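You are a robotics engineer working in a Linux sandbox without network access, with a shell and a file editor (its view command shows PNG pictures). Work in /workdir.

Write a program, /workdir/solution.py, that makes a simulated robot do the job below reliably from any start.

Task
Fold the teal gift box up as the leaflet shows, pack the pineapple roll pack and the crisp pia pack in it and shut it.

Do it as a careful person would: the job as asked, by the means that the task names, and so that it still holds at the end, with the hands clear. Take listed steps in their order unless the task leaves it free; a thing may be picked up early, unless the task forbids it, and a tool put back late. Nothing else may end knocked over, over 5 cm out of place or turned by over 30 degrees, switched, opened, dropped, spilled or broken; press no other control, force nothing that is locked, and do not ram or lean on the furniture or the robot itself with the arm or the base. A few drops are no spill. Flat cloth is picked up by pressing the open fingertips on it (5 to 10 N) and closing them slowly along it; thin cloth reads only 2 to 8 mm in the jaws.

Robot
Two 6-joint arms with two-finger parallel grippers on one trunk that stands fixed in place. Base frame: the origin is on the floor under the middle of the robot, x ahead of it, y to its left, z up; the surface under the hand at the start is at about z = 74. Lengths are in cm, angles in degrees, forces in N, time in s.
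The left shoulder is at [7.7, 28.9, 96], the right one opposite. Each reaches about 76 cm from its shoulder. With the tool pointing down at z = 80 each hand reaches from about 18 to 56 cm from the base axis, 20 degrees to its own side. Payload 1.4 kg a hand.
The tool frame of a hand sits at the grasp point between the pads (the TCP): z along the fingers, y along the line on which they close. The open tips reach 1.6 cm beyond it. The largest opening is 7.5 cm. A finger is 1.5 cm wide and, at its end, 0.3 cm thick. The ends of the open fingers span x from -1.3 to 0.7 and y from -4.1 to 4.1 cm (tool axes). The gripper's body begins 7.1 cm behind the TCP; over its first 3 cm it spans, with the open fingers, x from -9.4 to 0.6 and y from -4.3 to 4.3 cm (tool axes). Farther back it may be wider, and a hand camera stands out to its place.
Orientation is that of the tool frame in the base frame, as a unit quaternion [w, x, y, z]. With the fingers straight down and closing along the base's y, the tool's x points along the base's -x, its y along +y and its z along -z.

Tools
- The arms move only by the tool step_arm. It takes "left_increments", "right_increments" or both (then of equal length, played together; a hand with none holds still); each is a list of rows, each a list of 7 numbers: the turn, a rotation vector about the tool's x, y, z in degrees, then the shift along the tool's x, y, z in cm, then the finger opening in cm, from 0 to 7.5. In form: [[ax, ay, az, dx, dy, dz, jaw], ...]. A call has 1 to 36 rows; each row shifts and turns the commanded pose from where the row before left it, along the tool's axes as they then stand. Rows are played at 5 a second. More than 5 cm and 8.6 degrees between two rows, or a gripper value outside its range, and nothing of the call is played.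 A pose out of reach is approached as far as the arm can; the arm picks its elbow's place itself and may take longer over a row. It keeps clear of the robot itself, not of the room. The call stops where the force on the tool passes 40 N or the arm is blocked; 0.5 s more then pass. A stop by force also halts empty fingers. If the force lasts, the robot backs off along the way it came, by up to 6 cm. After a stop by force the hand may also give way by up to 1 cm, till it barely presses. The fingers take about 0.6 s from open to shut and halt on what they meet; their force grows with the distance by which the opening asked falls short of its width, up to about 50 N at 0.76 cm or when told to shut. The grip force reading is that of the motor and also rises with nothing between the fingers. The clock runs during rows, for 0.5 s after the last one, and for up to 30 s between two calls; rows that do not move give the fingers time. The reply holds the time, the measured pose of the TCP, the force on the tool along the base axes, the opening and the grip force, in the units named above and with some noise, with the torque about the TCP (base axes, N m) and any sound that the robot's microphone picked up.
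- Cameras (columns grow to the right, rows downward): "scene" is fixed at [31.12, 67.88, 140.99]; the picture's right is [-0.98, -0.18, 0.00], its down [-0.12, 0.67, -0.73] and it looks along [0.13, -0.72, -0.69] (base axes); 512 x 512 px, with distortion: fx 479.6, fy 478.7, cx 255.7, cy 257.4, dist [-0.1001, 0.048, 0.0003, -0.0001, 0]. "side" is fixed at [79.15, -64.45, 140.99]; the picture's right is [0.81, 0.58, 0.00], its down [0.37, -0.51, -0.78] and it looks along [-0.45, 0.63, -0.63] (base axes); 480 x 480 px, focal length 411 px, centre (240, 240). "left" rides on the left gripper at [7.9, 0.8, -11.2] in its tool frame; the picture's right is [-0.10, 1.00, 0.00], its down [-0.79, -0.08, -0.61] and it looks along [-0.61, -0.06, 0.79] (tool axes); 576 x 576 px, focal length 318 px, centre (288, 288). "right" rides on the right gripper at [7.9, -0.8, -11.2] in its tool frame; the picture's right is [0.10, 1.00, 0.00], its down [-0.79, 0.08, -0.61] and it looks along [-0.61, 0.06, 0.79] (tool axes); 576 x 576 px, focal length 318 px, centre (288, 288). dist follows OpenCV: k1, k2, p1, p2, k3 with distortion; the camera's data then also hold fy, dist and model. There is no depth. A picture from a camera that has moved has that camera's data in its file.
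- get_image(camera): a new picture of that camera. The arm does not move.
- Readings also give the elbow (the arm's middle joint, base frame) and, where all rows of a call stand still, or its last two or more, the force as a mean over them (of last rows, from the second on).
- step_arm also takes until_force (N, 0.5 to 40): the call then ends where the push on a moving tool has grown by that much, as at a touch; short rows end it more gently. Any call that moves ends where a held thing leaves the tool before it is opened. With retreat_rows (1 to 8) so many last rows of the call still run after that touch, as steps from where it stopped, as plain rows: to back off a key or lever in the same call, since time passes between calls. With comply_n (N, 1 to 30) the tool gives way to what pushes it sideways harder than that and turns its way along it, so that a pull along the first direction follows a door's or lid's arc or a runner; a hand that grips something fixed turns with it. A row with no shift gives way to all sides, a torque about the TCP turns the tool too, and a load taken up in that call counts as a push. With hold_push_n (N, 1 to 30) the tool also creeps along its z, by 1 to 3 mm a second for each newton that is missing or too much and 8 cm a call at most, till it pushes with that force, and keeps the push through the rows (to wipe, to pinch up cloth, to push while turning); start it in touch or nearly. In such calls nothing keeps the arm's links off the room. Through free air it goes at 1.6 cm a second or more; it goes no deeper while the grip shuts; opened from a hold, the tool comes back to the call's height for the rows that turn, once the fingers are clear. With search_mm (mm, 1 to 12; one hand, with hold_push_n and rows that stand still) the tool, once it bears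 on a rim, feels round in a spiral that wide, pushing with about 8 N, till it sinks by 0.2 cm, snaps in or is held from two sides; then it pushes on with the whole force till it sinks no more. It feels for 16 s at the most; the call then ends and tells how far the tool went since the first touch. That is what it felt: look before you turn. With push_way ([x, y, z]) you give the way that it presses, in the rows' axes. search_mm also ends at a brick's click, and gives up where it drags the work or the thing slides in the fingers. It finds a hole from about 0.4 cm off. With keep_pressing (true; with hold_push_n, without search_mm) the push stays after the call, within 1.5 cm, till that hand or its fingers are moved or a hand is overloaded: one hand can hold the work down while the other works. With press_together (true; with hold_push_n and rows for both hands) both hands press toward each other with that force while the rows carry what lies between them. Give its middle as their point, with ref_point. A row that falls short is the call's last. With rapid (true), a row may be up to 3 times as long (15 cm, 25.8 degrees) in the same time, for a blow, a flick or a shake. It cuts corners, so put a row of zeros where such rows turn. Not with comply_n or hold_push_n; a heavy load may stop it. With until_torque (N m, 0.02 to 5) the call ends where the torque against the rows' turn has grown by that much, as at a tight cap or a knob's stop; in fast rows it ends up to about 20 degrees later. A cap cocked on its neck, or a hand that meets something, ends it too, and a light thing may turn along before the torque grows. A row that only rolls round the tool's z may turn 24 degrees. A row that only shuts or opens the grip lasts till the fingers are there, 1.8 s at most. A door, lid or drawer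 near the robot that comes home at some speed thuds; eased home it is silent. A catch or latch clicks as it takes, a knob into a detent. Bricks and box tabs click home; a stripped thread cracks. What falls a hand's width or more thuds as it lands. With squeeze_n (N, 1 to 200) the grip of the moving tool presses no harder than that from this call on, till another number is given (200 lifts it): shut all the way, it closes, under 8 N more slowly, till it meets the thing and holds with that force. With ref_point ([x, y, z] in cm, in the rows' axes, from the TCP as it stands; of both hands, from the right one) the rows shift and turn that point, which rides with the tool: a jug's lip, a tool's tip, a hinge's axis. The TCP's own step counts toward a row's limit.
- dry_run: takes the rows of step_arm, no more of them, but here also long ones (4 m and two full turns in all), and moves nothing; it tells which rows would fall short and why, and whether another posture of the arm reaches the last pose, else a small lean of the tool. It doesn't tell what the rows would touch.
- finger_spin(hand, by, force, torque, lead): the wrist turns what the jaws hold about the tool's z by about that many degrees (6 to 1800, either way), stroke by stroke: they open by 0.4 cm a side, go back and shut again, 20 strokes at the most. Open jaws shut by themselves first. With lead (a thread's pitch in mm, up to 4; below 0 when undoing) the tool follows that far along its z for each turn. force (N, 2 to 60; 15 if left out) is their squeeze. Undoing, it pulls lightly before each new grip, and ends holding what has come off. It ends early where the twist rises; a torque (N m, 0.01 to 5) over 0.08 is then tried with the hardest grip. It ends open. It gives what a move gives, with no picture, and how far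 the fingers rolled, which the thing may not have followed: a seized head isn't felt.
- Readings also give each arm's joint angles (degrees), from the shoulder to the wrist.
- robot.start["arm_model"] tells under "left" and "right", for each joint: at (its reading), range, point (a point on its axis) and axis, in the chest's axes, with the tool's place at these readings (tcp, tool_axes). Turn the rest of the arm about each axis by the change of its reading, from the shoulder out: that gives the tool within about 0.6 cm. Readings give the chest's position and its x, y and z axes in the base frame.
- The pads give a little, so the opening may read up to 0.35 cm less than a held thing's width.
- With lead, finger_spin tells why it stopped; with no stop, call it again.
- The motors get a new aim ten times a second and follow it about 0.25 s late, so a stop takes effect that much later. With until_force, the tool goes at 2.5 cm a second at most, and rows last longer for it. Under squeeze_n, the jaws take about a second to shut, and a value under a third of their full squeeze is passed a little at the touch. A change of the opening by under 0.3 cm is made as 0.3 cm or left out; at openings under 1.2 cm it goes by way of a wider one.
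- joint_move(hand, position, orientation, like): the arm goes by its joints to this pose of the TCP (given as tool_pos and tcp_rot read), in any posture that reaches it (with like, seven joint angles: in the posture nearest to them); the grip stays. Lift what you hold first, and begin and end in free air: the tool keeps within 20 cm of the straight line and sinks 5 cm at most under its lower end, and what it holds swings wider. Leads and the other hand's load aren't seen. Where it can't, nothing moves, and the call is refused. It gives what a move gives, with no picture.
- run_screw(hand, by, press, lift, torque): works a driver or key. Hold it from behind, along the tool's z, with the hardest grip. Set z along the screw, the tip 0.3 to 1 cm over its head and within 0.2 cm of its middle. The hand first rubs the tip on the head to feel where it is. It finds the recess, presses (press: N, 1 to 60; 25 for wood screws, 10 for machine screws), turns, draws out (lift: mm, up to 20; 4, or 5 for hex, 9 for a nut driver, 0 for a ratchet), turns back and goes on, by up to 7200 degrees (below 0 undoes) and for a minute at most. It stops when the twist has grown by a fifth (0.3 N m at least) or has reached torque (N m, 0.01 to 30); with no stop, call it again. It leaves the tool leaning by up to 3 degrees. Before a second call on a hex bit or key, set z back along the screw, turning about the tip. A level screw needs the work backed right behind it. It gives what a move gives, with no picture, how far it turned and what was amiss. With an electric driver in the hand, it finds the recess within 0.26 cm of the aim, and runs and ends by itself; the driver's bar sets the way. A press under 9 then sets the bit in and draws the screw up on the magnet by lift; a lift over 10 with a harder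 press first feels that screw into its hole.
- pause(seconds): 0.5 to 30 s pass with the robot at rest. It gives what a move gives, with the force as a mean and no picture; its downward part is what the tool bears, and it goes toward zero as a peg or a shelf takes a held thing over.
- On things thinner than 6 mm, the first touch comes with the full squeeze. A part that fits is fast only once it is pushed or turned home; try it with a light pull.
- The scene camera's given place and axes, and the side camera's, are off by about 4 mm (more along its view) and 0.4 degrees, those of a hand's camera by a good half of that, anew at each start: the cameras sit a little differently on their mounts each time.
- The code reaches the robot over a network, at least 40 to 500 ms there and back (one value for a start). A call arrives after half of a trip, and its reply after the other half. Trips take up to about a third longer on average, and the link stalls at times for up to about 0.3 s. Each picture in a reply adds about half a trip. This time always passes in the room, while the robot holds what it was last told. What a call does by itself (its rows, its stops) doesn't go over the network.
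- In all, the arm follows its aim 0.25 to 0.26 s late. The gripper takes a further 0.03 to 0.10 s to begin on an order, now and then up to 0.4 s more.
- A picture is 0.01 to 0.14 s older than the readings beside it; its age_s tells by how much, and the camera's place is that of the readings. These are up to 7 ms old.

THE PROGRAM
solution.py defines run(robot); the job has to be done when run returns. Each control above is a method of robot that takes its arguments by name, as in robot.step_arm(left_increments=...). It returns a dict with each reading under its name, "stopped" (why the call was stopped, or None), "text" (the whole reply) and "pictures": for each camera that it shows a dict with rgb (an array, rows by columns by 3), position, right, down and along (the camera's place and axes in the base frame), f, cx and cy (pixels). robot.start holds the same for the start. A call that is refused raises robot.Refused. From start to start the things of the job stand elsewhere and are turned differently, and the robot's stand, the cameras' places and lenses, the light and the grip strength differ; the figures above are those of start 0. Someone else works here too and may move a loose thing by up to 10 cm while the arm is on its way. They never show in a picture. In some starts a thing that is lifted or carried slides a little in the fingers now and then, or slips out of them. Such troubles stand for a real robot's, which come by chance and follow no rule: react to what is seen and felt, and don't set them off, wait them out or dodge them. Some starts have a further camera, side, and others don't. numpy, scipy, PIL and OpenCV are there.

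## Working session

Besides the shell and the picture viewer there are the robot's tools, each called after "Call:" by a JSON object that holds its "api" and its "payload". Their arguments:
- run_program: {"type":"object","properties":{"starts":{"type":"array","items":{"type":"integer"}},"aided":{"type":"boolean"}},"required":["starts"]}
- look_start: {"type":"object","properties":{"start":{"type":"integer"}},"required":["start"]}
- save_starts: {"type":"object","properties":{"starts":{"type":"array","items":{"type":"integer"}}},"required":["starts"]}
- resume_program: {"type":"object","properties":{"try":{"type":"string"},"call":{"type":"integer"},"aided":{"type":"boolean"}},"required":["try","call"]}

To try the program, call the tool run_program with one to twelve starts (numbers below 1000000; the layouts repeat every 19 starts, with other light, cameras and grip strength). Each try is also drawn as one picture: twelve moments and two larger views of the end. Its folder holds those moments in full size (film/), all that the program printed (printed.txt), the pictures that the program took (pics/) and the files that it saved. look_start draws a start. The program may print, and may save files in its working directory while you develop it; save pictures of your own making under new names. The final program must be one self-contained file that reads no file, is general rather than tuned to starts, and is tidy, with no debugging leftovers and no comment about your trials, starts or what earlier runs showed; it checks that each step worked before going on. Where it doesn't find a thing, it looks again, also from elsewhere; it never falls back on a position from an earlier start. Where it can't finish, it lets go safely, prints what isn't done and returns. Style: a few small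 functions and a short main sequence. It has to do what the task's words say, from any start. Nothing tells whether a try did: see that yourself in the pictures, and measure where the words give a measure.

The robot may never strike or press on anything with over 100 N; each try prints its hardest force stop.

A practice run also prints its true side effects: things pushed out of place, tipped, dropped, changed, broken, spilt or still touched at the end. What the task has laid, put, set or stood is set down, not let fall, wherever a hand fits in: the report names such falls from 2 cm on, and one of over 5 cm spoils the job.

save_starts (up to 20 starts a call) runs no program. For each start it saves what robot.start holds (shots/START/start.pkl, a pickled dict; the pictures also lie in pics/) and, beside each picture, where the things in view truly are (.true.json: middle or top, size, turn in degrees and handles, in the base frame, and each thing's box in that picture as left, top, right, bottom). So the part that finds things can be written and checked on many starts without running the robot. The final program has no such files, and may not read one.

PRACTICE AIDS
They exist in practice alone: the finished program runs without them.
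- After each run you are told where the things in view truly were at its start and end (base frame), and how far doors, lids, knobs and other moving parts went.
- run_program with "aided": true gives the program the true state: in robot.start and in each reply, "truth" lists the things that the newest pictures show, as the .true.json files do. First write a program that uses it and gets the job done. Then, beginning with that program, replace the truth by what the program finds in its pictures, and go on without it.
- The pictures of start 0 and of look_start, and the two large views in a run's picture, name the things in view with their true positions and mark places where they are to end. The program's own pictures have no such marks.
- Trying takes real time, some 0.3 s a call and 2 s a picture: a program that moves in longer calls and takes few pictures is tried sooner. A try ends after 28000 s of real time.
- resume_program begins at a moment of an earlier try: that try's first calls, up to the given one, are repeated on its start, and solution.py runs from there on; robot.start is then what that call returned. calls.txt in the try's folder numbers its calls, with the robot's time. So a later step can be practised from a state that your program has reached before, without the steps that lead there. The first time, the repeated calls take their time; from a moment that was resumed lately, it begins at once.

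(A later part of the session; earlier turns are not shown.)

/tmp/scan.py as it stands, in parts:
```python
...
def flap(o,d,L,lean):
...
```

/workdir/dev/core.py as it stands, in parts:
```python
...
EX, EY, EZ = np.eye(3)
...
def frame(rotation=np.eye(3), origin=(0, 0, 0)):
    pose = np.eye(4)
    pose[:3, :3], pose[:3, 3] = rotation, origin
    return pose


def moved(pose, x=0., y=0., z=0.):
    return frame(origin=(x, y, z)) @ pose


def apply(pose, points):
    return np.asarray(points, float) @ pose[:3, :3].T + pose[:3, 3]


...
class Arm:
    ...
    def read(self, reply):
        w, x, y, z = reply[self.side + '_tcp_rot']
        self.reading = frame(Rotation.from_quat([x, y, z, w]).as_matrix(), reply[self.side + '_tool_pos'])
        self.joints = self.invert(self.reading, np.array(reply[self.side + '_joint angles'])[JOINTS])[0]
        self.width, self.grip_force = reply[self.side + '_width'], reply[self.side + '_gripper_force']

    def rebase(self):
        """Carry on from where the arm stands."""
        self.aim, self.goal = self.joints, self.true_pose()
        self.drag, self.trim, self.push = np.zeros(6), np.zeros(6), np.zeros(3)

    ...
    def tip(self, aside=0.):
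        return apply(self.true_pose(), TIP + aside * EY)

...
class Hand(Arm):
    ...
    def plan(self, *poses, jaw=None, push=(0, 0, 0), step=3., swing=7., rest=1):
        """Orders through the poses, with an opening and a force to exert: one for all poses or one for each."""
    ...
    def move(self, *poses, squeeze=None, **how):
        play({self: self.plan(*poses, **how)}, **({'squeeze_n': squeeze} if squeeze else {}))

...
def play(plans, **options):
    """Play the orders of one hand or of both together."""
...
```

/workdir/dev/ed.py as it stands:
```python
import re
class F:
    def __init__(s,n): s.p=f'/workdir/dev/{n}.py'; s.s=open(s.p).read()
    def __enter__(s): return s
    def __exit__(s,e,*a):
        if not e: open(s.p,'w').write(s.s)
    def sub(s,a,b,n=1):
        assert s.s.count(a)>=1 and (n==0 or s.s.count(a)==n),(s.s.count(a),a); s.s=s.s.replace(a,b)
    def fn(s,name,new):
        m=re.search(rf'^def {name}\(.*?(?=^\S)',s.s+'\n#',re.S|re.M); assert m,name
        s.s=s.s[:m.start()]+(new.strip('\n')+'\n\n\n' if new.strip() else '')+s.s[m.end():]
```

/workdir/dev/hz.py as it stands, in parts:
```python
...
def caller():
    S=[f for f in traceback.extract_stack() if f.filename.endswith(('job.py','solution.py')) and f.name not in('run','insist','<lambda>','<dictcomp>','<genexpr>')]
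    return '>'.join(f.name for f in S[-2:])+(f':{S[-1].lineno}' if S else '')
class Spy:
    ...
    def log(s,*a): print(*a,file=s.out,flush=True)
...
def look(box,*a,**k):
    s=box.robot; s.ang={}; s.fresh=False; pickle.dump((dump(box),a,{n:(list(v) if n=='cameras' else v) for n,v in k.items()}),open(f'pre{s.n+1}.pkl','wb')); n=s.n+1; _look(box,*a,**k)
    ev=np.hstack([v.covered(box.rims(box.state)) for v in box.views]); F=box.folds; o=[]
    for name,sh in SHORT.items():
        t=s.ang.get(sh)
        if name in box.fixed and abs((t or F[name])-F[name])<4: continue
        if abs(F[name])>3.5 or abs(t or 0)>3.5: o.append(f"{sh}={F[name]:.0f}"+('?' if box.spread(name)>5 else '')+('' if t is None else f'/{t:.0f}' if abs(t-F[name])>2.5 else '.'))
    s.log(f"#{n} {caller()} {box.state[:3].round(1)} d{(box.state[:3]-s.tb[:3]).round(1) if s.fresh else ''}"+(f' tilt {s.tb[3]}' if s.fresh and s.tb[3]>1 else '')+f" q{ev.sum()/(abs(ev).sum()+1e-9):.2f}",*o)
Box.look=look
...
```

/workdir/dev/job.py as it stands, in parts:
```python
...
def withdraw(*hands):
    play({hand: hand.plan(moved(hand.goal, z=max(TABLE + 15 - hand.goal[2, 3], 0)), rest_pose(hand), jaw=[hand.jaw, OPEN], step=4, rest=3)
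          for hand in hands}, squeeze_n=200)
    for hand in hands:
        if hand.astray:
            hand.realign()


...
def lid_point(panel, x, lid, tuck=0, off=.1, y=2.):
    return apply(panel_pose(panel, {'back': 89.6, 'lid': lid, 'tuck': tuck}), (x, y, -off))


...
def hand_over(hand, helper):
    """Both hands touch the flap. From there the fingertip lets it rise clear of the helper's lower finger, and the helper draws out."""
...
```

```bash
cd /workdir; sed -n 1,100p dev/job.py; echo ......; sed -n 540,775p dev/job.py
```

```text
from sight import *

PACKS = {'yellow': 'pineapple roll pack', 'red': 'crisp pia pack'}
SNUG = {'yellow': [5.14], 'red': np.arange(5.68, 5, -.1)}
PACK_GRIPS = [(along, pitch, lean) for lean in (0, 5, -5) for along in (0, 2.5, -2.5, 5, -5) for pitch in (38, 25, 12, 0, -10, -20)]
SURVEY = [((-70, 15, -30), (38, 22, 9)), ((-50, 50, -45), (32, 12, 9)), ((-10, 55, -15), (40, 14, 11)),
          ((10, -10, -15), (40, 14, 17)), ((-80, 0, 0), (46, 22, 17)), ((-80, 50, 45), (42, 20, 13))]

EAR_WAYS = {  # x, y, z, heading, pitch, lean
    'back': [(9.7, 12.4, 3.3, -90, 60, 20), (6.3, 12.3, 3.3, -90, 60, 18), (4, 11.5, 3.1, -88, 58, 13), (2.5, 10, 2.8, -77, 53, 9),
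             (2.2, 8.2, 2.7, -65, 50, 5), (2.5, 6.4, 2.5, -55, 50, 5), (3.4, 5.2, 2.2, -45, 50, 5)],
    'front': [(-9, 12.2, 1.3, -90, 48, 22), (-5.6, 12.2, 1.3, -90, 48, 22), (-4, 11.6, 1.8, -90, 48, 18), (-2.9, 10.2, 2.6, -90, 50, 10),
              (-2.6, 8.3, 2.9, -90, 50, 3), (-3, 6.4, 2.7, -90, 50, 0), (-4, 5.1, 2.3, -90, 50, 0)]}
SIDE_RISE = [  # y, z, lean, opening, inward force, upward force
    (17.2, 3.3, 45, 0, .8, .5), (15.8, 5.6, 45, 0, .6, .6), (13.8, 7.5, 42, 3.5, .7, .5), (11.4, 8.8, 42, 6, .8, .2),
    (8.6, 9.3, 42, 6.5, 1, -.2), (6.25, 9.05, 42, 6.5, 1.2, -.8)]
SIDE_CATCH = [(10.6, 12, 45, 7.5, 0, 0), (10.2, 8.3, 45, 7.5, 0, 0), (7.2, 8.5, 45, 7.5, .5, .5), (5.6, 9.3, 44, 7.3, 1.2, .3)]
SIDE_ROLL = [(5.1, 8.3, 38, 6, 1.1, -1.6), (4.25, 7.1, 28, 5.6, .4, -2), (3.8, 5.4, 18, 5.3, -.3, -2.2), (4.15, 3.35, 8, 4.65, 0, -2),
             (4.85, 2.15, 3, 3.9, 0, -1.5), (5.7, 1.6, 0, 3, 0, -1)]
LATCHED = {'outer': 89.6, 'top': 81, 'inner': 98.5, 'front ear': 90, 'back ear': 90}
SPRUNG = {'outer': 51, 'top': 40, 'inner': 70}
WING_WAY = [  # x, y, heading, lean
    (8.6, 11.1, -90, 0), (5.6, 11.1, -90, 0), (3.7, 10.6, -85, 5), (2.6, 9.3, -75, 5),
    (2.4, 7.4, -65, 5), (2.7, 5.6, -55, 5), (3.3, 4.7, -50, 5), (4.15, 4.1, -45, 5)]


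def sided(hand, point, heading, pitch, lean=0, aside=0.):
    """A pose that is given for the left hand, mirrored for the right."""
    return hand_at(np.multiply(point, (1, hand.sign, 1)), attitude(hand.sign * heading, pitch, hand.sign * lean), hand.sign * aside)


def pinch(hand, x, y, slant, off=0.):
    """The tool pose, on the flat blank, that takes a panel by its faces from the hand's side and the blank's end."""
    end, out, cosine, sine = np.sign(x) * EX, hand.sign * EY, np.cos(np.radians(slant)), np.sin(np.radians(slant))
    along, across = -cosine * end - sine * out, cosine * out - sine * end
    return hand_at((x, hand.sign * y, CARD / 2 + off), np.c_[across, np.cross(along, across), along])


def crease(length, angle):
    """The moment in N cm that bends a crease of this length to an angle."""
    return .022 * length * min(angle, .37 * angle + 8.2)


def easiest(hand, options, poses):
    """The first option whose poses the arm reaches with ease, or else the one that it reaches best."""
    leeways = []
    for option in options:
        leeways.append(min(map(hand.leeway, poses(option))))
        if leeways[-1] >= 5:
            break
    return options[np.argmax(leeways)]


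def rest_pose(hand):
    return sided(hand, (34, 25, TABLE + 23), -65, 35)


def withdraw(*hands):
    play({hand: hand.plan(moved(hand.goal, z=max(TABLE + 15 - hand.goal[2, 3], 0)), rest_pose(hand), jaw=[hand.jaw, OPEN], step=4, rest=3)
          for hand in hands}, squeeze_n=200)
    for hand in hands:
        if hand.astray:
            hand.realign()


def clamp(hand, panel, squeeze):
    hand.grip(0, squeeze)
    if not .08 < hand.width < 1:
        raise Trouble(f'the {panel} is not between the fingers')


def back_off(hand):
    """Let go where the hand stands and leave along the fingers."""
    hand.rebase()
    here = hand.goal
    for pose in here, moved(here @ frame(origin=-4 * EZ), z=2):
        with suppress(Trouble):
            hand.move(pose, jaw=min(hand.width + 1.5, OPEN), rest=3)
    with suppress(Trouble):
        withdraw(hand)


def insist(box, task, done, action, *hands, tries=4):
    """Repeat an action of these hands until the pictures show that it has worked."""
    for _ in range(tries):
        if done():
            return
        try:
            action(box, *hands)
        except Trouble as trouble:
            print(f'Trouble while trying to {task}: {trouble}')
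            for hand in hands:
                back_off(hand)
            box.look({name: max(angle, -5) for name, angle in box.folds.items() if abs(angle) > 8}, loose=1.5)
    if not done():
        raise Trouble(f'could not {task}')


def survey(box, *hands):
    """Find the blank, and learn from pictures of it where the hands and cameras truly are."""
......


def fill(box, left, right):
    def packed():
        pack = fit_pack(box.views, colour, moved(box.pose, z=level), least=.3)
        return pack is not None and gap(pack, moved(box.pose, z=level))[0] < 2.6

    carry(box, left, 40.4)
    box.filled = True
    for colour, level in zip(PACKS, (CARD, CARD + 1.8)):
        insist(box, f'put the {PACKS[colour]} in', packed, lambda box, *hands: put_pack(box, colour, level), left, right)


def on_tuck(box, grip, lid, tuck):
    """The pose of a grip on the tuck flap. The hand follows the flap's turn only as far as the wrist allows."""
    def at(lid, tuck):
        return box.pose @ panel_pose('tuck', {'back': 89.6, 'lid': lid, 'tuck': tuck}) @ grip

    return hand_at(apply(at(lid, tuck), TIP), at(0, min(lid + tuck, 105))[:3, :3])


def hold_tuck(box, hand, x, y, slant, jaw):
    """Pinch the top of the lid and press the box to the table with it."""
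    def at(aside, slant):
        return on_tuck(box, pinch(hand, x, y + aside, slant), box['lid'], box['tuck'])

    hand.move(moved(at(13, 50), x=-4), at(6, min(slant, 70)), jaw=jaw, squeeze=200, rest=3)
    hand.settle(.4, 1)
    hand.move(at(0, slant), step=1.5)
    hand.settle(.3, 1)
    clamp(hand, 'tuck flap', 50)
    hand.move(moved(hand.goal, z=-.1), push=-4 * EZ, rest=3)
    box.look()


def sweep_wing(box, hand, helper):
    """Push a wing in and hold it far over, so that it stays in."""
    def at(x, y, heading, lean):
        return box.pose @ sided(hand, (x, y, 11.8), heading, 57, lean)

    hold_tuck(box, helper, 25.4, 4.3, 50, jaw=5)
    way = [at(*stop) for stop in WING_WAY]
    forces = [crease(10.7, angle) / 4 * turn(EZ, hand.sign * angle) @ -EX for angle in (0, 10, 35, 60, 90, 120, 138, 155)]
    hand.move(at(3, 17, -90, 0), at(8.6, 15.5, -90, 0), way[0], jaw=0, squeeze=200)
    hand.settle(.3, 1)
    hand.move(*way[:5], push=forces[:5], step=1)
    hand.settle(.3, 1)
    hand.move(*way[5:], push=forces[5:], step=1)
    hand.settle(.2, 2)
    box.robot.pause(seconds=15)
    hand.move(*way[6:3:-1], at(-.5, 8, -70, 5), at(-1, 15, -80, 0), step=1)
    withdraw(hand)
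    let_slip(box, helper)
    box.look({hand.side + ' wing': 92})
    box.measure(hand.side + ' wing')


def fold_wings(box, left, right):
    for hand, helper in (right, left), (left, right):
        insist(box, f'fold the {hand.side} wing in', lambda: box[hand.side + ' wing'] > 83, sweep_wing, hand, helper)


def bend_tuck(box, hand, lid):
    """Hold the lid at an angle by its tuck flap, and turn the flap until it points below level."""
    way, grip = np.linspace((box['lid'], box['tuck']), (lid, 105 - lid), 11), (26.2, 4.8, 77)
    hold_tuck(box, hand, *grip, jaw=3.4)
    hand.move(*[moved(on_tuck(box, pinch(hand, *grip), *stop), z=-.1) for stop in way[1:]], push=-2.5 * EZ, step=2, rest=3)
    hand.settle(.3, 1)
    box.robot.pause(seconds=5)


def lid_point(panel, x, lid, tuck=0, off=.1, y=2.):
    return apply(panel_pose(panel, {'back': 89.6, 'lid': lid, 'tuck': tuck}), (x, y, -off))


def tucked(box):
    return box['lid'] > 63 and box['tuck'] > 74


def front_way(box, hand):
    """Poses from beside the box to astride its front wall."""
    return [box.pose @ sided(hand, point, -90, 53, 28) for point in ((-6, 15, 11), (-7.1, 6.8, 7.8), (-5.5, 2, 4.5))]


def hold_front(box, hand):
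    """Take the front wall loosely between the fingertips."""
    *approach, hold = front_way(box, hand)
    hand.move(*approach, jaw=3.6, squeeze=200)
    hand.settle(.3, 1)
    hand.move(hold, step=1)
    hand.settle(.3, 1)
    hand.grip(1.7)
    box.look()


def back_up(box, hand):
    """Set the fingertips against the back of the box."""
    def way(heading):
        return [box.pose @ sided(hand, point, heading, 48, -16) for point in ((6, 17, 9), (8.2, 11, 7), (8.2, 1.2, 3.3), (6.3, 1.2, 3.3))]

    *approach, touch = way(easiest(hand, (-87, -81, -75), way))
    hand.move(*approach, jaw=0, squeeze=200)
    hand.move(touch, step=.5)
    hand.settle(.5, 1)
    box.look()


def steady(box, hand):
    """Keep the box from sliding: a steep lid may take it either way, a lower one pushes it away."""
    if box['lid'] < 29 and hand.jaw == OPEN:
        hold_front(box, hand)
    elif box['lid'] >= 29 and hand.jaw:
        if hand.jaw < OPEN:
            hand.move(*front_way(box, hand)[1::-1], jaw=2.4, step=1.5, rest=0)
        back_up(box, hand)


def astride(box, lid, tuck, jaw=4.4, off=.1, y=2.):
    """The pose with one fingertip on the tuck flap and the other behind the lid."""
    point = lid_point('tuck', np.interp(tuck, (90, 112), (27.2, 26.9)), lid, tuck, off, y)
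    return box.pose @ hand_at(point, attitude(-90, 52, np.interp(lid, (12, 69), (-8, 29))), -jaw / 2)


def hand_over(hand, helper):
    """Both hands touch the flap. From there the fingertip lets it rise clear of the helper's lower finger, and the helper draws out."""
    hand.rebase()
    helper.rebase()
    play({hand: hand.plan(moved(hand.goal, z=.7), push=(.8, 0, -2), rest=4), helper: helper.plan(moved(helper.goal, z=.7), jaw=1.9, rest=4)})
    helper.move(helper.goal @ frame(origin=-5 * EZ), step=.7)
    withdraw(helper)


def catch_tuck(box, hand, helper):
    """Set a fingertip on the tuck flap. If that still points upward, the helper bends it for the finger. Gives both angles."""
    box.measure('tuck', most=96)
    lid, tuck = box['lid'], box['tuck']
    upward = lid + tuck < 88
    if upward:
        lid, tuck = 1 + lid / 3, 103 - lid / 3
        bend_tuck(box, helper, lid)
    hand.move(moved(astride(box, lid, tuck, 5.8, 2), -3, 13, 2), astride(box, lid, tuck, 5.8, 1.2), jaw=5.8, squeeze=200, step=2)
    hand.settle(.25, 2)
    if upward:
        hand.move(astride(box, lid, tuck, 5.8, -.1), step=.4, push=(.8, 0, -3), rest=3)
        hand_over(hand, helper)
    else:
        hand.move(astride(box, lid, tuck, 5.8), astride(box, lid + 8, tuck + 5, 5.8), step=.4, push=-EZ, rest=3)
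        lid, tuck = lid + 8, tuck + 5
    box.look({'lid': lid, 'tuck': tuck}, loose=1.5)
    return box['lid'], lid + tuck - box['lid']


def guide_tuck(box, hand, helper):
    """Lower the lid between two fingertips: one on the lid, and one that holds the tuck flap in behind the front wall."""
    lid, tuck = catch_tuck(box, hand, helper)
    stages = [(lid + 10, 117)] + [stage for stage in ((35, 117), (54, 117), (69, 114)) if stage[0] > lid + 10]
    for number, stage in enumerate(stages):
        steady(box, helper)
        y = apply(np.linalg.inv(box.pose) @ hand.goal, TIP)[1]
        if abs(y) > 6.5:
            raise Trouble('the fingertip has slid off the tuck flap')
        way, jaws = np.linspace((lid, tuck), stage, 4)[1:], [hand.jaw, min(hand.jaw, 5), 4.4]
        lid, tuck = stage
        hand.move(*[astride(box, *stop, jaw, y=np.clip(y, 1.5, 5)) for stop, jaw in zip(way, jaws)], jaw=jaws,
                  push=[-3 * turn(EY, -.7 * angle) @ EZ for angle in way[:, 0]], step=.4, rest=3)
        hand.settle(.35, 2)
        if number == 0:
            box.robot.pause(seconds=15)
        box.look({'lid': lid, 'tuck': tuck})
        sprung = box.best_cover(tuck=range(40, 76, 5))[0] > box.best_cover(tuck=range(95, 131, 5))[0] + 1
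        if sprung or box['tuck'] < 80 or abs(box['lid'] - lid) > 22:
            raise Trouble('the lid or its tuck flap has not followed the fingers')


def shut_lid(box, hand, helper):
    """Lead the tuck flap in and press the lid home."""
    def at(lid, lean=-10, jaw=6., off=.1):
        return box.pose @ hand_at(lid_point('lid', 19.3, lid, off=off), attitude(-90, 52, lean), jaw / 2)

    box.look()
    box.look(box.best_cover(lid=range(0, 97, 6), tuck=range(0, 109, 12))[1])
    if tucked(box):
        hand.move(*[at(min(box['lid'], 90), -20, off=off) for off in (6, 1)], jaw=6, squeeze=200)
    else:
        guide_tuck(box, hand, helper)
        hand.move(at(73, 20, 4.4), at(78, 7, 5.2), jaw=[4.4, 5.2], push=-3 * EZ, step=.3, swing=3, rest=3)
        box.look({'lid': 77, 'tuck': 95})
    if tucked(box):
        hand.move(at(np.clip(box['lid'], 84, 90), -5), at(91), jaw=6, push=[-5 * EZ, -8 * EZ], step=.4, swing=3)
        hand.settle(.2, 1)
        box.robot.pause(seconds=20)
    hand.move(moved(hand.goal, z=2), moved(hand.goal, z=7), step=1)
    helper.move(moved(helper.goal, x=2), moved(helper.goal, 2, 14 * helper.sign, 5))
    withdraw(hand, helper)
    box.look({'lid': 88, 'tuck': 90} if tucked(box) else {'lid': 50, 'tuck': 62})


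def close_box(box, left, right):
    insist(box, 'shut the lid', lambda: box['lid'] > 86, shut_lid, left, right)


STEPS = [(survey, 'find the blank'), (park_packs, 'lay the packs aside'), (set_up, 'slide the blank into place'),
         (lift_flaps, 'lift the flaps'), (raise_walls, 'stand the front and back walls up'), (fold_ears, 'fold the ears in'),
         (fold_sides, 'roll the sides over'), (fill, 'put the packs in'), (fold_wings, 'fold the wings in'), (close_box, 'shut the box')]


def run(robot):
    left = Hand(robot, 'left')
    hands = left, left.other
    box = Box(robot, hands)
    for number, (step, _) in enumerate(STEPS):
        try:
            step(box, *hands)
        except (Trouble, robot.Refused) as trouble:
            for hand in hands:
                back_off(hand)
            print(f'Stopped: {trouble}. Not done:', ', '.join(task for _, task in STEPS[number:]))
            return
    print('The box is folded, packed and shut.')
```

```bash
cd /workdir; cat dev/core.py
```

```text
import re
from contextlib import suppress

import cv2
import numpy as np
from scipy.optimize import lsq_linear
from scipy.spatial.transform import Rotation

TABLE = 74.0
JOINTS = [0, 1, 3, 4, 5, 6]
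STICTION = np.array([.42, .95, .88, .9, .7, .75])
SAG = np.array([0, -.15, -.17, 0, 0, 0])
STIFFNESS = np.array([75, 75, 75, 11, 10, 10.])
DOWN = np.diag([-1., 1, -1])
TIP = np.array([.6, 0, 1.3])
BULK = np.array([(7.9, 0, -11.2, 19.4), (0, 0, 0, 20.8)]  # points of the hand, each with the least x that clears the trunk
                + [(x, y, z, least) for x, z, least in ((0, 1, 17), (0, -7, 18.9), (-9.4, -8, 18.9)) for y in (-4.2, 4.2)])
OPEN = 7.5
EX, EY, EZ = np.eye(3)


class Trouble(Exception):
    """A step cannot be carried on."""


def turn(axis, degrees):
    return cv2.Rodrigues(np.radians(degrees) * np.asarray(axis, float))[0]


def turn_vector(rotation):
    return np.degrees(Rotation.from_matrix(rotation).as_rotvec())


def frame(rotation=np.eye(3), origin=(0, 0, 0)):
    pose = np.eye(4)
    pose[:3, :3], pose[:3, 3] = rotation, origin
    return pose


def moved(pose, x=0., y=0., z=0.):
    return frame(origin=(x, y, z)) @ pose


def apply(pose, points):
    return np.asarray(points, float) @ pose[:3, :3].T + pose[:3, 3]


def gap(a, b):
    """Distance and angle between two poses."""
    cosine = (np.trace(a[:3, :3].T @ b[:3, :3]) - 1) / 2
    return np.linalg.norm(a[:3, 3] - b[:3, 3]), np.degrees(np.arccos(np.clip(cosine, -1, 1)))


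def blend(a, b, share):
    twist = turn_vector(a[:3, :3].T @ b[:3, :3])
    return frame(a[:3, :3] @ turn(twist, share), a[:3, 3] + share * (b[:3, 3] - a[:3, 3]))


def attitude(heading, pitch=25, lean=0):
    """Fingers down, tilted to point along the heading by pitch and to its left by lean."""
    return turn(EZ, heading) @ turn(EX, lean) @ turn(EY, -pitch) @ DOWN


def hand_at(point, rotation, aside=0.):
    """The tool pose that puts the fingertip, or a point aside of it, at a point."""
    return frame(rotation, np.asarray(point, float) - rotation @ (TIP + aside * EY))


class Arm:
    """Kinematics of one arm, its calibration and what it was last told."""

    def __init__(self, start, side):
        chest, model = np.array(start['chest position']), start['arm_model'][side]
        self.side, self.sign = side, 1 if side == 'left' else -1
        self.zero = np.array(model['at'])[JOINTS]
        self.low, self.high = (np.array(model['range'])[JOINTS] + [3, -3]).T
        self.low[2] = 22
        self.pivots = np.array(model['point'])[JOINTS] + chest
        axes = np.array(model['axis'])[JOINTS]
        self.axes = axes / np.linalg.norm(axes, axis=1)[:, None]
        self.home = frame(Rotation.from_matrix(np.array(model['tool_axes']).T).as_matrix(), model['tcp'] + chest)
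        self.error, self.levelled = np.zeros(9), 0.
        self.jaw = OPEN
        self.read(start)
        self.sent = self.reading
        self.rebase()

    def chain(self, joints):
        link, axes, pivots = np.eye(4), [], []
        for axis, pivot, angle in zip(self.axes, self.pivots, joints - self.zero):
            axes.append(link[:3, :3] @ axis)
            pivots.append(apply(link, pivot))
            rotation = turn(axis, angle)
            link = link @ frame(rotation, pivot - rotation @ pivot)
        return link @ self.home, np.array(axes), np.array(pivots)

    def invert(self, pose, joints, offset=0):
        limits = np.array([self.low, self.high]) + offset
        joints = np.clip(joints, *limits)
        for stride in 30 * .8 ** np.arange(25):
            now, axes, pivots = self.chain(joints)
            miss = np.r_[pose[:3, 3] - now[:3, 3], 7 * np.radians(turn_vector(pose[:3, :3] @ now[:3, :3].T))]
            if np.linalg.norm(miss) < .005:
                break
            slope = np.r_[np.cross(axes, now[:3, 3] - pivots).T, 7 * axes.T]
            joints = joints + lsq_linear(np.radians(slope), miss, np.clip(limits - joints, -stride, stride), 'bvls').x
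        return joints, np.linalg.norm(miss)

    def droop(self, joints):
        """How far the hand's weight bends the wrist beyond its reading."""
        pose, axes, pivots = self.chain(joints)
        return .09 * np.cross(apply(pose, (-2, 0, -14)) - pivots[3], -EZ) @ axes[3] * np.eye(6)[3]

    def true_pose(self, joints=None, error=None):
        joints = self.joints if joints is None else joints
        error = self.error if error is None else error
        return frame(origin=error[6:]) @ self.chain(joints + error[:6] + self.droop(joints))[0]

    def solve(self, pose, near):
        """The joint readings at which the tool truly has this pose, and by how much they miss it."""
        offset = self.error[:6] + self.droop(near)
        joints, miss = self.invert(frame(origin=-self.error[6:]) @ pose, near + offset, offset)
        return joints - self.error[:6] - self.droop(joints - offset), miss

    def leeway(self, pose):
        """The degrees left to the nearest joint's stop at a pose; below zero where it is out of reach or too near the trunk."""
        joints, miss = self.solve(pose, self.solve(pose, self.zero)[0])
        return min(*joints - self.low, *self.high - joints, 4 * self.room(joints)) - 8 * miss

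    def room(self, joints):
        """How far hand, camera and wrist stay clear of the trunk."""
        pose, _, pivots = self.chain(joints)
        x, y, z = apply(pose, BULK[:, :3]).T
        return min(*x - BULK[:, 3] + np.maximum(np.abs(y) - 46, 0) + 4.8 * (z > 88.5), pivots[3, 0] - 19.9)

    def read(self, reply):
        w, x, y, z = reply[self.side + '_tcp_rot']
        self.reading = frame(Rotation.from_quat([x, y, z, w]).as_matrix(), reply[self.side + '_tool_pos'])
        self.joints = self.invert(self.reading, np.array(reply[self.side + '_joint angles'])[JOINTS])[0]
        self.width, self.grip_force = reply[self.side + '_width'], reply[self.side + '_gripper_force']

    def rebase(self):
        """Carry on from where the arm stands."""
        self.aim, self.goal = self.joints, self.true_pose()
        self.drag, self.trim, self.push = np.zeros(6), np.zeros(6), np.zeros(3)

    def order(self):
        """The pose to command so that the soft joints come to their aim against friction and load."""
        pose, axes, pivots = self.chain(self.aim)
        torque = np.cross(axes, (apply(pose, TIP) - pivots) / 100) @ self.push
        joints = self.aim + self.drag + self.trim + SAG + np.degrees(torque / STIFFNESS)
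        return moved(self.chain(joints)[0], x=max(-self.room(joints), 0))

    def orders(self, count=1):
        return count * [(self.order(), float(self.jaw))]

    def rows(self, pose, jaw):
        """Rows from the last commanded pose to this one."""
        start, self.sent = self.sent, pose
        distance, angle = gap(start, pose)
        count = int(max(distance / 4.8, angle / 8.3)) + 1
        twist, shift = turn_vector(start[:3, :3].T @ pose[:3, :3]) / count, (pose[:3, 3] - start[:3, 3]) / count
        return [[*twist.tolist(), *(shift @ start[:3, :3] @ turn(twist, i)).tolist(), jaw] for i in range(count)]

    def links(self):
        """Points along the arm from the shoulder to the wrist."""
        pivots = self.chain(self.joints)[2]
        return np.vstack([np.linspace(pivots[i], pivots[i + 1], 7) for i in (1, 2)])

    def tip(self, aside=0.):
        return apply(self.true_pose(), TIP + aside * EY)

    def lag(self):
        return np.linalg.norm(self.tip() - apply(self.true_pose(self.aim), TIP))

    def level(self, height):
        """Correct the calibration by a touch: the fingertip stands at this height."""
        total = np.clip(self.levelled + height - self.tip()[2], -.35, .35)
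        self.error[8] += total - self.levelled
        self.levelled = total
        self.goal = self.true_pose(self.aim)


class Hand(Arm):
    """An arm that moves."""

    def __init__(self, robot, side, other=None):
        super().__init__(robot.start, side)
        self.robot, self.clicks, self.astray = robot, 0, False
        self.other = other or Hand(robot, 'right' if side == 'left' else 'left', self)

    def plan(self, *poses, jaw=None, push=(0, 0, 0), step=3., swing=7., rest=1):
        """Orders through the poses, with an opening and a force to exert: one for all poses or one for each."""
        pushes = np.broadcast_to(np.asarray(push, float), (len(poses), 3))
        jaws = np.broadcast_to(self.jaw if jaw is None else jaw, len(poses))
        way, aim, goal, force, opening = [], self.aim, self.goal, self.push, jaws[0]
        for pose, wanted, width in zip(poses, pushes, jaws):
            distance, angle = gap(goal, pose)
            travel = np.abs(self.solve(pose, aim)[0] - aim).max()
            count = int(max(distance / step, angle / swing, travel / step / 3.5, np.linalg.norm(wanted - force) / (4 if wanted.any() else 9))) + 1
            for share in np.arange(1, count + 1) / count:
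                aim, miss = self.solve(blend(goal, pose, share), aim)
                if miss > 6:
                    raise Trouble(f'the {self.side} hand cannot reach {np.round(pose[:3, 3])}')
                way.append((aim, force + share * (wanted - force), opening + share * (width - opening)))
            goal, force, opening = pose, wanted, width
        self.goal, orders = goal, []
        for aim, self.push, self.jaw in way:
            self.drag = np.clip(self.drag + 10 * (aim - self.aim), -STICTION, STICTION)
            self.aim, self.trim = aim, self.trim * .7
            orders += self.orders()
        return orders + self.orders(rest)

    def move(self, *poses, squeeze=None, **how):
        play({self: self.plan(*poses, **how)}, **({'squeeze_n': squeeze} if squeeze else {}))

    def settle(self, within=.15, tries=3, limit=2.):
        """Correct what friction and load have left of the way to the goal."""
        for _ in range(tries):
            if self.lag() < within:
                break
            if self.lag() > 5:
                raise Trouble(f'the {self.side} hand is caught')
            miss = self.aim - self.joints
            off = np.abs(miss) > [.08, .1, .1, .2, .2, .3]
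            onward = miss * self.drag > .5 * np.abs(miss) * STICTION
            self.trim = np.clip(self.trim + off * miss * np.where(onward, 1, .4), -limit * 20 / STIFFNESS ** .6, limit * 20 / STIFFNESS ** .6)
            self.drag = np.where(off, np.sign(miss) * STICTION, self.drag)
            play({self: self.orders(2)})

    def grip(self, jaw, squeeze=200, rest=4):
        self.jaw = jaw
        play({self: self.orders(rest)}, squeeze_n=squeeze)

    def realign(self):
        """A row that falls short shifts the pose from which the rows count. This sets it again, in free air."""
        self.sent = self.order()
        x, y, z, w = Rotation.from_matrix(self.sent[:3, :3]).as_quat()
        with suppress(self.robot.Refused):
            self.read(self.robot.joint_move(hand=self.side, position=self.sent[:3, 3].tolist(), orientation=[w, x, y, z],
                                            like=np.insert(self.aim, 2, 0).tolist()))
            self.astray = False


def play(plans, **options):
    """Play the orders of one hand or of both together."""
    robot, done, length = next(iter(plans)).robot, 0, max(map(len, plans.values()))
    while done < length:
        rows, owners, before = {hand: [] for hand in plans}, [], {hand: hand.sent for hand in plans}
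        while done < length and len(owners) < 33:
            new = {hand: hand.rows(*orders[min(done, len(orders) - 1)]) for hand, orders in plans.items()}
            count = max(map(len, new.values()))
            for hand in plans:
                rows[hand] += new[hand] + (count - len(new[hand])) * [[0.] * 6 + new[hand][-1][6:]]
            done += 1
            owners += count * [done]
        try:
            reply = robot.step_arm(**{hand.side + '_increments': rows[hand] for hand in plans}, **options)
        except robot.Refused as refusal:
            for hand in plans:
                hand.sent = before[hand]
            raise Trouble(str(refusal))
        lost = re.search(r'row (\d+).*held thing left', reply['stopped'] or '')
        short = re.search(r'short by ([\d.]+) cm and ([\d.]+) degrees', reply['text'])
        for hand in plans:
            hand.read(reply)
            hand.astray |= bool(short)
            if reply['stopped']:
                hand.sent = hand.reading
        hand.clicks = hand.other.clicks = hand.clicks + reply['text'].count('click')
        if reply['stopped'] and hand.other not in plans:
            hand.other.read(reply)
            hand.other.sent = hand.other.reading
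            play({hand.other: hand.other.orders()})
        if lost:
            done = owners[int(lost[1]) - 1]
        elif reply['stopped'] or short and (float(short[1]) > .3 or float(short[2]) > 8):
            raise Trouble(reply['stopped'] or f'the arm fell {short[0]}')
```

```bash
cd /workdir; cat dev/rr.py; echo; cat dev/gt.py; echo; sed -n 1,200p dev/sight.py
```

```text
"""replay looks of an unaided run with the state of a harness run"""
from replay import *
def relook(box,d,call,*a,**k):
    n=picno(d,call); P=Pics('/workdir/runs/'+d,n)
    for cam in box.cameras:
        p=P.get_image(cam)['pictures'][cam]
        if cam in box.hands:
            H=box.hands[cam]; pose=View(cam,p).given@np.linalg.inv(box.given_mounts[cam])
            H.joints=H.invert(pose,H.invert(pose,H.zero)[0])[0]
    box.robot=Pics('/workdir/runs/'+d,n); box.look(*a,**k)
    inv=np.linalg.inv(box.pose)
    print(call,box.state[:3].round(1),{n:round(v) for n,v in box.folds.items() if n not in box.fixed},*[f'{s} {apply(inv,H.tip()).round(1)}' for s,H in box.hands.items()])
    return [crop(box,v) for v in box.views]

"""per stage of guide_tuck: first-move error, then what the look gave"""
import re,sys,glob
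for run in sys.argv[1:]:
  for f in sorted(glob.glob(f'/workdir/runs/{run}_start*/log.txt')):
    L=open(f).read().split('== close_box')
    if len(L)<2: continue
    out=[];e=None;last=None
    for l in L[1].split('\n'):
        if 'guide_tuck:' in l and ' L at ' in l:
            v=re.search(r'err \[(.*?)\]',l)[1].split()
            if e is None: e=v
        m=re.match(r'#\d+ \S*?(\w+):\d+ \[(.*?)\]',l)
        if m:
            x,y,yaw=map(float,m[2].split()); g=lambda k:(lambda q:(q[2] or q[1]) if q else '0')(re.search(k+r'=(-?\d+)\??(?:/(-?\d+))?',l))
            if m[1]=='guide_tuck': out.append(f"[e{e[0]},{e[2]} dx{x-last[0]:+.1f} dy{y-last[1]:+.1f} r{yaw-last[2]:+.0f} {g('lid')}/{g('tk')}]")
            elif m[1] in('back_up','hold_front','catch_tuck'): out.append(f"{m[1][0]}{x-last[0]:+.1f}({g('lid')}/{g('tk')})")
            elif m[1]=='close_box': out.append('RETRY')
            e=None; last=x,y,yaw; end=f"end {x},{y},{yaw} {g('lid')}/{g('tk')} W{g('LW')},{g('RW')}"
    print(f.split('/')[3],*out,end, 'STOP' if '== STOP' in L[1] else '')

from itertools import product
from model import *
from scipy.ndimage import map_coordinates
from scipy.spatial import cKDTree

FOLDS = list(PANELS)[1:]
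FINGER = np.array([(.55, 4.49, -1), (.55, 4.03, 1.55), (.55, 3.76, 1.6), (-.3, 3.74, 1.6), (-2, 3.74, -.3)])
PACK_CORNERS = np.mgrid[-5:6:10, -2.6:3:5.2, 0:2:1.8].reshape(3, -1).T
PACK_MOVES = [(0, 0, 12), (.5, 0, 0), (0, .5, 0), (0, .55, 12), (0, -.55, 12)]  # along, across, turn
SLIDE = {'x': 1.2, 'y': 1.2, 'yaw': 4}
SHRINK = 3


def twist(numbers):
    return frame(turn(numbers[3:6], 1), numbers[:3])


def place(x, y, yaw):
    return frame(turn(EZ, yaw), (x, y, TABLE))


def along_outline(corners, spacing):
    """Evenly spaced points of a line through the corners, and the way that it runs at each."""
    points, ways = [], []
    for a, b in zip(corners, corners[1:]):
        count = int(np.linalg.norm(b - a) / spacing) + 1
        points += [a + (b - a) * (i + .5) / count for i in range(count)]
        ways += count * [(b - a) / np.linalg.norm(b - a)]
    return np.array(points), np.array(ways)


RIMS = [along_outline(np.array([(x, y, CARD / 2) for x, y in outline + outline[:1]]), .7) for *_, outline in PANELS.values()]
RIM, RIM_WAY = map(np.vstack, zip(*RIMS))
RIM_PANEL = np.repeat(np.arange(len(RIMS)), [len(points) for points, _ in RIMS])


def box_rims(box, folds):
    """The points along all panels' rims, with the rims' ways and the panels' normals there."""
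    poses = np.array([box @ panel_pose(name, folds) for name in PANELS])[RIM_PANEL]
    points, ways = (np.einsum('nij,nj->ni', poses[:, :3, :3], vectors) for vectors in (RIM, RIM_WAY))
    return points + poses[:, :3, 3], ways, poses[:, :3, 2]


def sample(image, pixels):
    return map_coordinates(image, [pixels[..., 1], pixels[..., 0]], order=1, output=float)


def square_to(ways):
    return ways[:, ::-1] * [1, -1] / (np.linalg.norm(ways, axis=1, keepdims=True) + 1e-9)


class View:
    """A picture with its camera."""

    def __init__(self, camera, picture):
        self.camera, self.lens = camera, picture
        axes = np.array([picture['right'], picture['down'], picture['along']]).T
        self.given = self.pose = frame(Rotation.from_matrix(axes).as_matrix(), picture['position'])
        self.red, self.green, self.blue = cv2.GaussianBlur(picture['rgb'].astype(np.float32), (0, 0), .7).transpose(2, 0, 1) + 8

    def project(self, points, pose=None):
        """Pixels and depths of points."""
        pose, lens = self.pose if pose is None else pose, self.lens
        local = (points - pose[:3, 3]) @ pose[:3, :3]
        rays = local[..., :2] / np.maximum(local[..., 2:], .5)
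        if 'dist' in lens:
            radius = np.minimum((rays ** 2).sum(-1, keepdims=True), 1)
            rays = rays * (1 + lens['dist'][0] * radius + lens['dist'][1] * radius ** 2)
        return rays * (lens['f'], lens.get('fy', lens['f'])) + (lens['cx'] - .5, lens['cy'] - .5), local[..., 2]

    def sort_pixels(self, hiding):
        """Tell card (1) from what lies beside it (-1); the dark hands, and what is round the hiding points, are neither (0)."""
        teal = (self.green > 1.43 * self.red) & (self.blue < 1.3 * self.green)
        teal = cv2.morphologyEx(teal.astype(np.uint8), cv2.MORPH_OPEN, np.ones((3, 3)))
        self.clear = (np.maximum(self.red, self.green) > 78).astype(np.uint8)
        for pixel, depth in zip(*self.project(hiding)):
            if depth > 7:
                cv2.circle(self.clear, pixel.astype(int), int(5.5 * self.lens['f'] / depth), 0, -1)
        self.evidence = np.where(teal, 1, -1. * self.clear).astype(np.float32)
        self.coarse = cv2.resize(self.evidence, None, fx=1 / SHRINK, fy=1 / SHRINK, interpolation=cv2.INTER_AREA)
        self.trace_edges(teal)

    def trace_edges(self, teal):
        """Where the card ends against something other than the robot, finer than a pixel."""
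        contours = [line[:, 0] for line in cv2.findContours(teal, cv2.RETR_LIST, cv2.CHAIN_APPROX_NONE)[0] if len(line) > 30]
        points = np.vstack(contours + [np.zeros((1, 2))])
        normals = square_to(np.vstack([np.roll(line, 3, 0) - np.roll(line, -3, 0) for line in contours] + [np.zeros((1, 2))]))
        across = points[:, None] + normals[:, None] * np.arange(-3, 7.1, .5)[:, None]
        red, green = sample(self.red, across) + 1e-6, sample(self.green, across)
        tint = green - red * (green[:, 14:].sum(1) / red[:, 14:].sum(1))[:, None]
        share = np.clip(tint[:, 1:14] / np.maximum(tint[:, :2].mean(1, keepdims=True), 1), 0, 1)
        keep = (sample(self.clear, across[:, 17]) > .5) & (tint[:, :2].mean(1) > .25 * green[:, :2].mean(1))
        self.edges = np.c_[points + normals * (share.sum(1, keepdims=True) / 2 - 2.75), normals][keep]

    def faces(self, rims, pose=None):
        """Pixels and depths of the rims of those faces of the card that are turned to the camera."""
        points, _, normals = rims
        eye = (self.pose if pose is None else pose)[:3, 3]
        side = np.sign(((eye - points) * normals).sum(1, keepdims=True))
        return *self.project(points + side * normals * CARD / 2, pose), side

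    def paint(self, pixels, shrink=1):
        mask = np.zeros((self.coarse if shrink > 1 else self.evidence).shape, np.uint8)
        corners = (((pixels + .5) / shrink - .5) * 8).astype(np.int32)
        for number in range(len(PANELS)):
            cv2.fillPoly(mask, [corners[RIM_PANEL == number]], 1, shift=3)
        return mask

    def covered(self, rims):
        """The evidence that a box of this shape covers, in square cm."""
        pixels, depths, _ = self.faces(rims)
        return self.coarse[self.paint(pixels, SHRINK) > 0] * (SHRINK * np.abs(depths).mean() / self.lens['f']) ** 2

    def silhouette(self, rims):
        """The rim points that lie on the box's outline in the picture: numbers, pixels, outward normals and depths."""
        pixels, depths, side = self.faces(rims)
        normals = side * square_to(self.faces((rims[0] + .01 * rims[1], *rims[1:]))[0] - pixels)
        mask, size = self.paint(pixels), np.array(self.evidence.shape[::-1])
        covered = sample(mask, pixels[:, None] + normals[:, None] * np.array([-3, -1.5, 2.5, 5, 8])[:, None]) > .5
        shown = (covered == [1, 1, 0, 0, 0]).all(1) & (depths > 5) & ((pixels > 8) & (pixels < size - 8)).all(1)
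        return np.flatnonzero(shown), pixels[shown], normals[shown], depths[shown]

    def match(self, rims, reach):
        """Pair points of the box's outline with the nearest edges that run alike."""
        numbers, pixels, normals, depths = self.silhouette(rims)
        scale = np.array([1, 1, 1.5 * reach, 1.5 * reach])
        distances, nearest = cKDTree(self.edges * scale).query(np.c_[pixels, normals] * scale)
        near = distances < reach
        return numbers[near], self.edges[nearest[near], :2], normals[near], np.hypot(1, .12 * self.lens['f'] / depths[near])


def finger_mount(views, mount):
    """Correct a hand camera's place on the gripper by where it sees the open fingers."""
    light = np.log(np.percentile([view.green for view in views], 70, axis=0))
    points, ways = along_outline(FINGER, .15)
    points, ways = np.r_[points, points * (1, -1, 1)], np.r_[ways, ways * (-1, 1, -1)]
    normals = square_to(views[0].project(points + .01 * ways, mount)[0] - views[0].project(points, mount)[0])
    grid = np.mgrid[-5:6, -5:6, -5:6].reshape(3, -1).T
    for step in .12, .03:
        pixels = views[0].project(points - step * grid[:, None], mount)[0]
        contrast = np.minimum(sample(light, pixels - 1.5 * normals) - sample(light, pixels + 1.5 * normals), .7)
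        mount = frame(origin=step * grid[contrast.sum(1).argmax()]) @ mount
    return mount


class Box:
    """What is known of the box's place and creases and of the cameras' errors: a mean and its covariance."""
    ARM_ERROR = [1, .5, .6, 4, 2, 2.5, 1.8, .5, .4] + 3 * [.13] + 3 * [.22]
    STAND_ERROR = 3 * [.5] + 3 * [.45] + 3 * [0] + 3 * [.04] + 3 * [.03]

    def __init__(self, robot, hands):
        self.robot, self.hands = robot, {hand.side: hand for hand in hands}
        self.cameras = list(robot.start['pictures'])
        self.mounts = {side: np.linalg.inv(hand.reading) @ View(side, robot.start['pictures'][side]).given for side, hand in self.hands.items()}
        self.given_mounts = dict(self.mounts)
        self.names = ['x', 'y', 'yaw', *FOLDS, *[(camera, i) for camera in self.cameras for i in range(15)]]
        self.prior = np.hstack([np.zeros(3 + len(FOLDS))] + [self.ARM_ERROR if camera in self.hands else self.STAND_ERROR for camera in self.cameras])
        self.state, self.covariance = np.zeros(len(self.names)), np.diag(self.prior ** 2)
        self.views, self.fixed, self.filled = [], set(), False

    def __getitem__(self, name):
        return self.state[self.names.index(name)]

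    def spread(self, name):
        i = self.names.index(name)
        return np.sqrt(self.covariance[i, i])

    def doubt(self, name, spread, expected=None):
        """Forget what was seen of a number, which is now thought to be about as expected."""
        i = self.names.index(name)
        self.covariance[i] = self.covariance[:, i] = 0
        self.covariance[i, i] = spread ** 2
        self.state[i] = self.state[i] if expected is None else expected

    def fix(self, folds):
        """These creases are locked from now on."""
        self.fixed |= set(folds)
        for name, angle in folds.items():
            self.doubt(name, 0, angle)

    @property
    def pose(self):
        return place(*self.state[:3])

    @property
    def folds(self):
        return dict(zip(FOLDS, self.state[3:]))

    def height(self, name):
        """How high the middle of a panel stands over the table."""
        return apply(panel_pose(name, self.folds), (*np.mean(PANELS[name][3], 0), CARD / 2))[2]

    def holds(self, pose):
        """Whether a place lies over the box's base."""
        return (np.abs(np.linalg.inv(self.pose) @ pose)[:2, 3] < (6, 8)).all()

    def rims(self, state):
        return box_rims(place(*state[:3]), dict(zip(FOLDS, state[3:])))

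    def camera_pose(self, view, state):
```

```bash
cd /workdir; cat > /tmp/e1.py <<'EOF'
import sys; sys.path.insert(0,'/workdir/dev')
from ed import *
with F('job') as f:
    f.fn('hand_over','''def hand_over(hand, helper):
    """Both hands touch the flap. The fingertip keeps it where it is, while the helper opens and draws out."""
    hand.rebase()
    helper.rebase()
    play({hand: hand.plan(hand.goal, push=(.8, 0, -2.5), rest=4), helper: helper.plan(moved(helper.goal, z=.3), jaw=1.7, rest=4)})
    helper.move(helper.goal @ frame(origin=-5 * EZ), step=.7)
    withdraw(helper)
''')
EOF
python3 /tmp/e1.py; sed -n 660,675p dev/job.py
python3 - <<'EOF'
s=open('/workdir/dev/hz.py').read()
if 'purchase' not in s:
    s=s.replace('''    s.log(f"#{n} {caller()} {box.state''','''    if 'tuck' in caller():
        H=box.hands['left']; o.append('purchase %.1f'%np.linalg.norm((apply(np.linalg.inv(box.pose),H.tip(-H.jaw/2))-job.lid_point('lid',23.4,box['lid']))[::2]))
    s.log(f"#{n} {caller()} {box.state''')
    open('/workdir/dev/hz.py','w').write(s)
EOF
dev/harness; grep -n "'tuck'" dev/model.py; grep -n "'lid'" dev/model.py
```

```text
    return box.pose @ hand_at(point, attitude(-90, 52, np.interp(lid, (12, 69), (-8, 29))), -jaw / 2)


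def hand_over(hand, helper):
    """Both hands touch the flap. The fingertip keeps it where it is, while the helper opens and draws out."""
    hand.rebase()
    helper.rebase()
    play({hand: hand.plan(hand.goal, push=(.8, 0, -2.5), rest=4), helper: helper.plan(moved(helper.goal, z=.3), jaw=1.7, rest=4)})
    helper.move(helper.goal @ frame(origin=-5 * EZ), step=.7)
    withdraw(helper)


def catch_tuck(box, hand, helper):
    """Set a fingertip on the tuck flap. If that still points upward, the helper bends it for the finger. Gives both angles."""
    box.measure('tuck', most=96)
    lid, tuck = box['lid'], box['tuck']
import sys; sys.path.insert(0,'/workdir/dev')
import hz
from job import *
def run(robot): hz.drive(robot)
18:        'tuck': ('lid', (23.4, 0), -EY, mirrored([(23.4, 6.7), (26.8, 6.7), (27.9, 6.4), (28.55, 5.6), (28.8, 4.7)]))}
17:        'lid': ('back', (11.95, 0), -EY, mirrored([(11.95, 7.2), (23.4, 7.2)])),
18:        'tuck': ('lid', (23.4, 0), -EY, mirrored([(23.4, 6.7), (26.8, 6.7), (27.9, 6.4), (28.55, 5.6), (28.8, 4.7)]))}
23:                ('wing', 'lid', [(12, 7.2), (12.6, 8.8), (13.5, 10), (15, 11.3), (16.8, 12.35), (20.6, 12.35), (22.7, 7.2)]),
```

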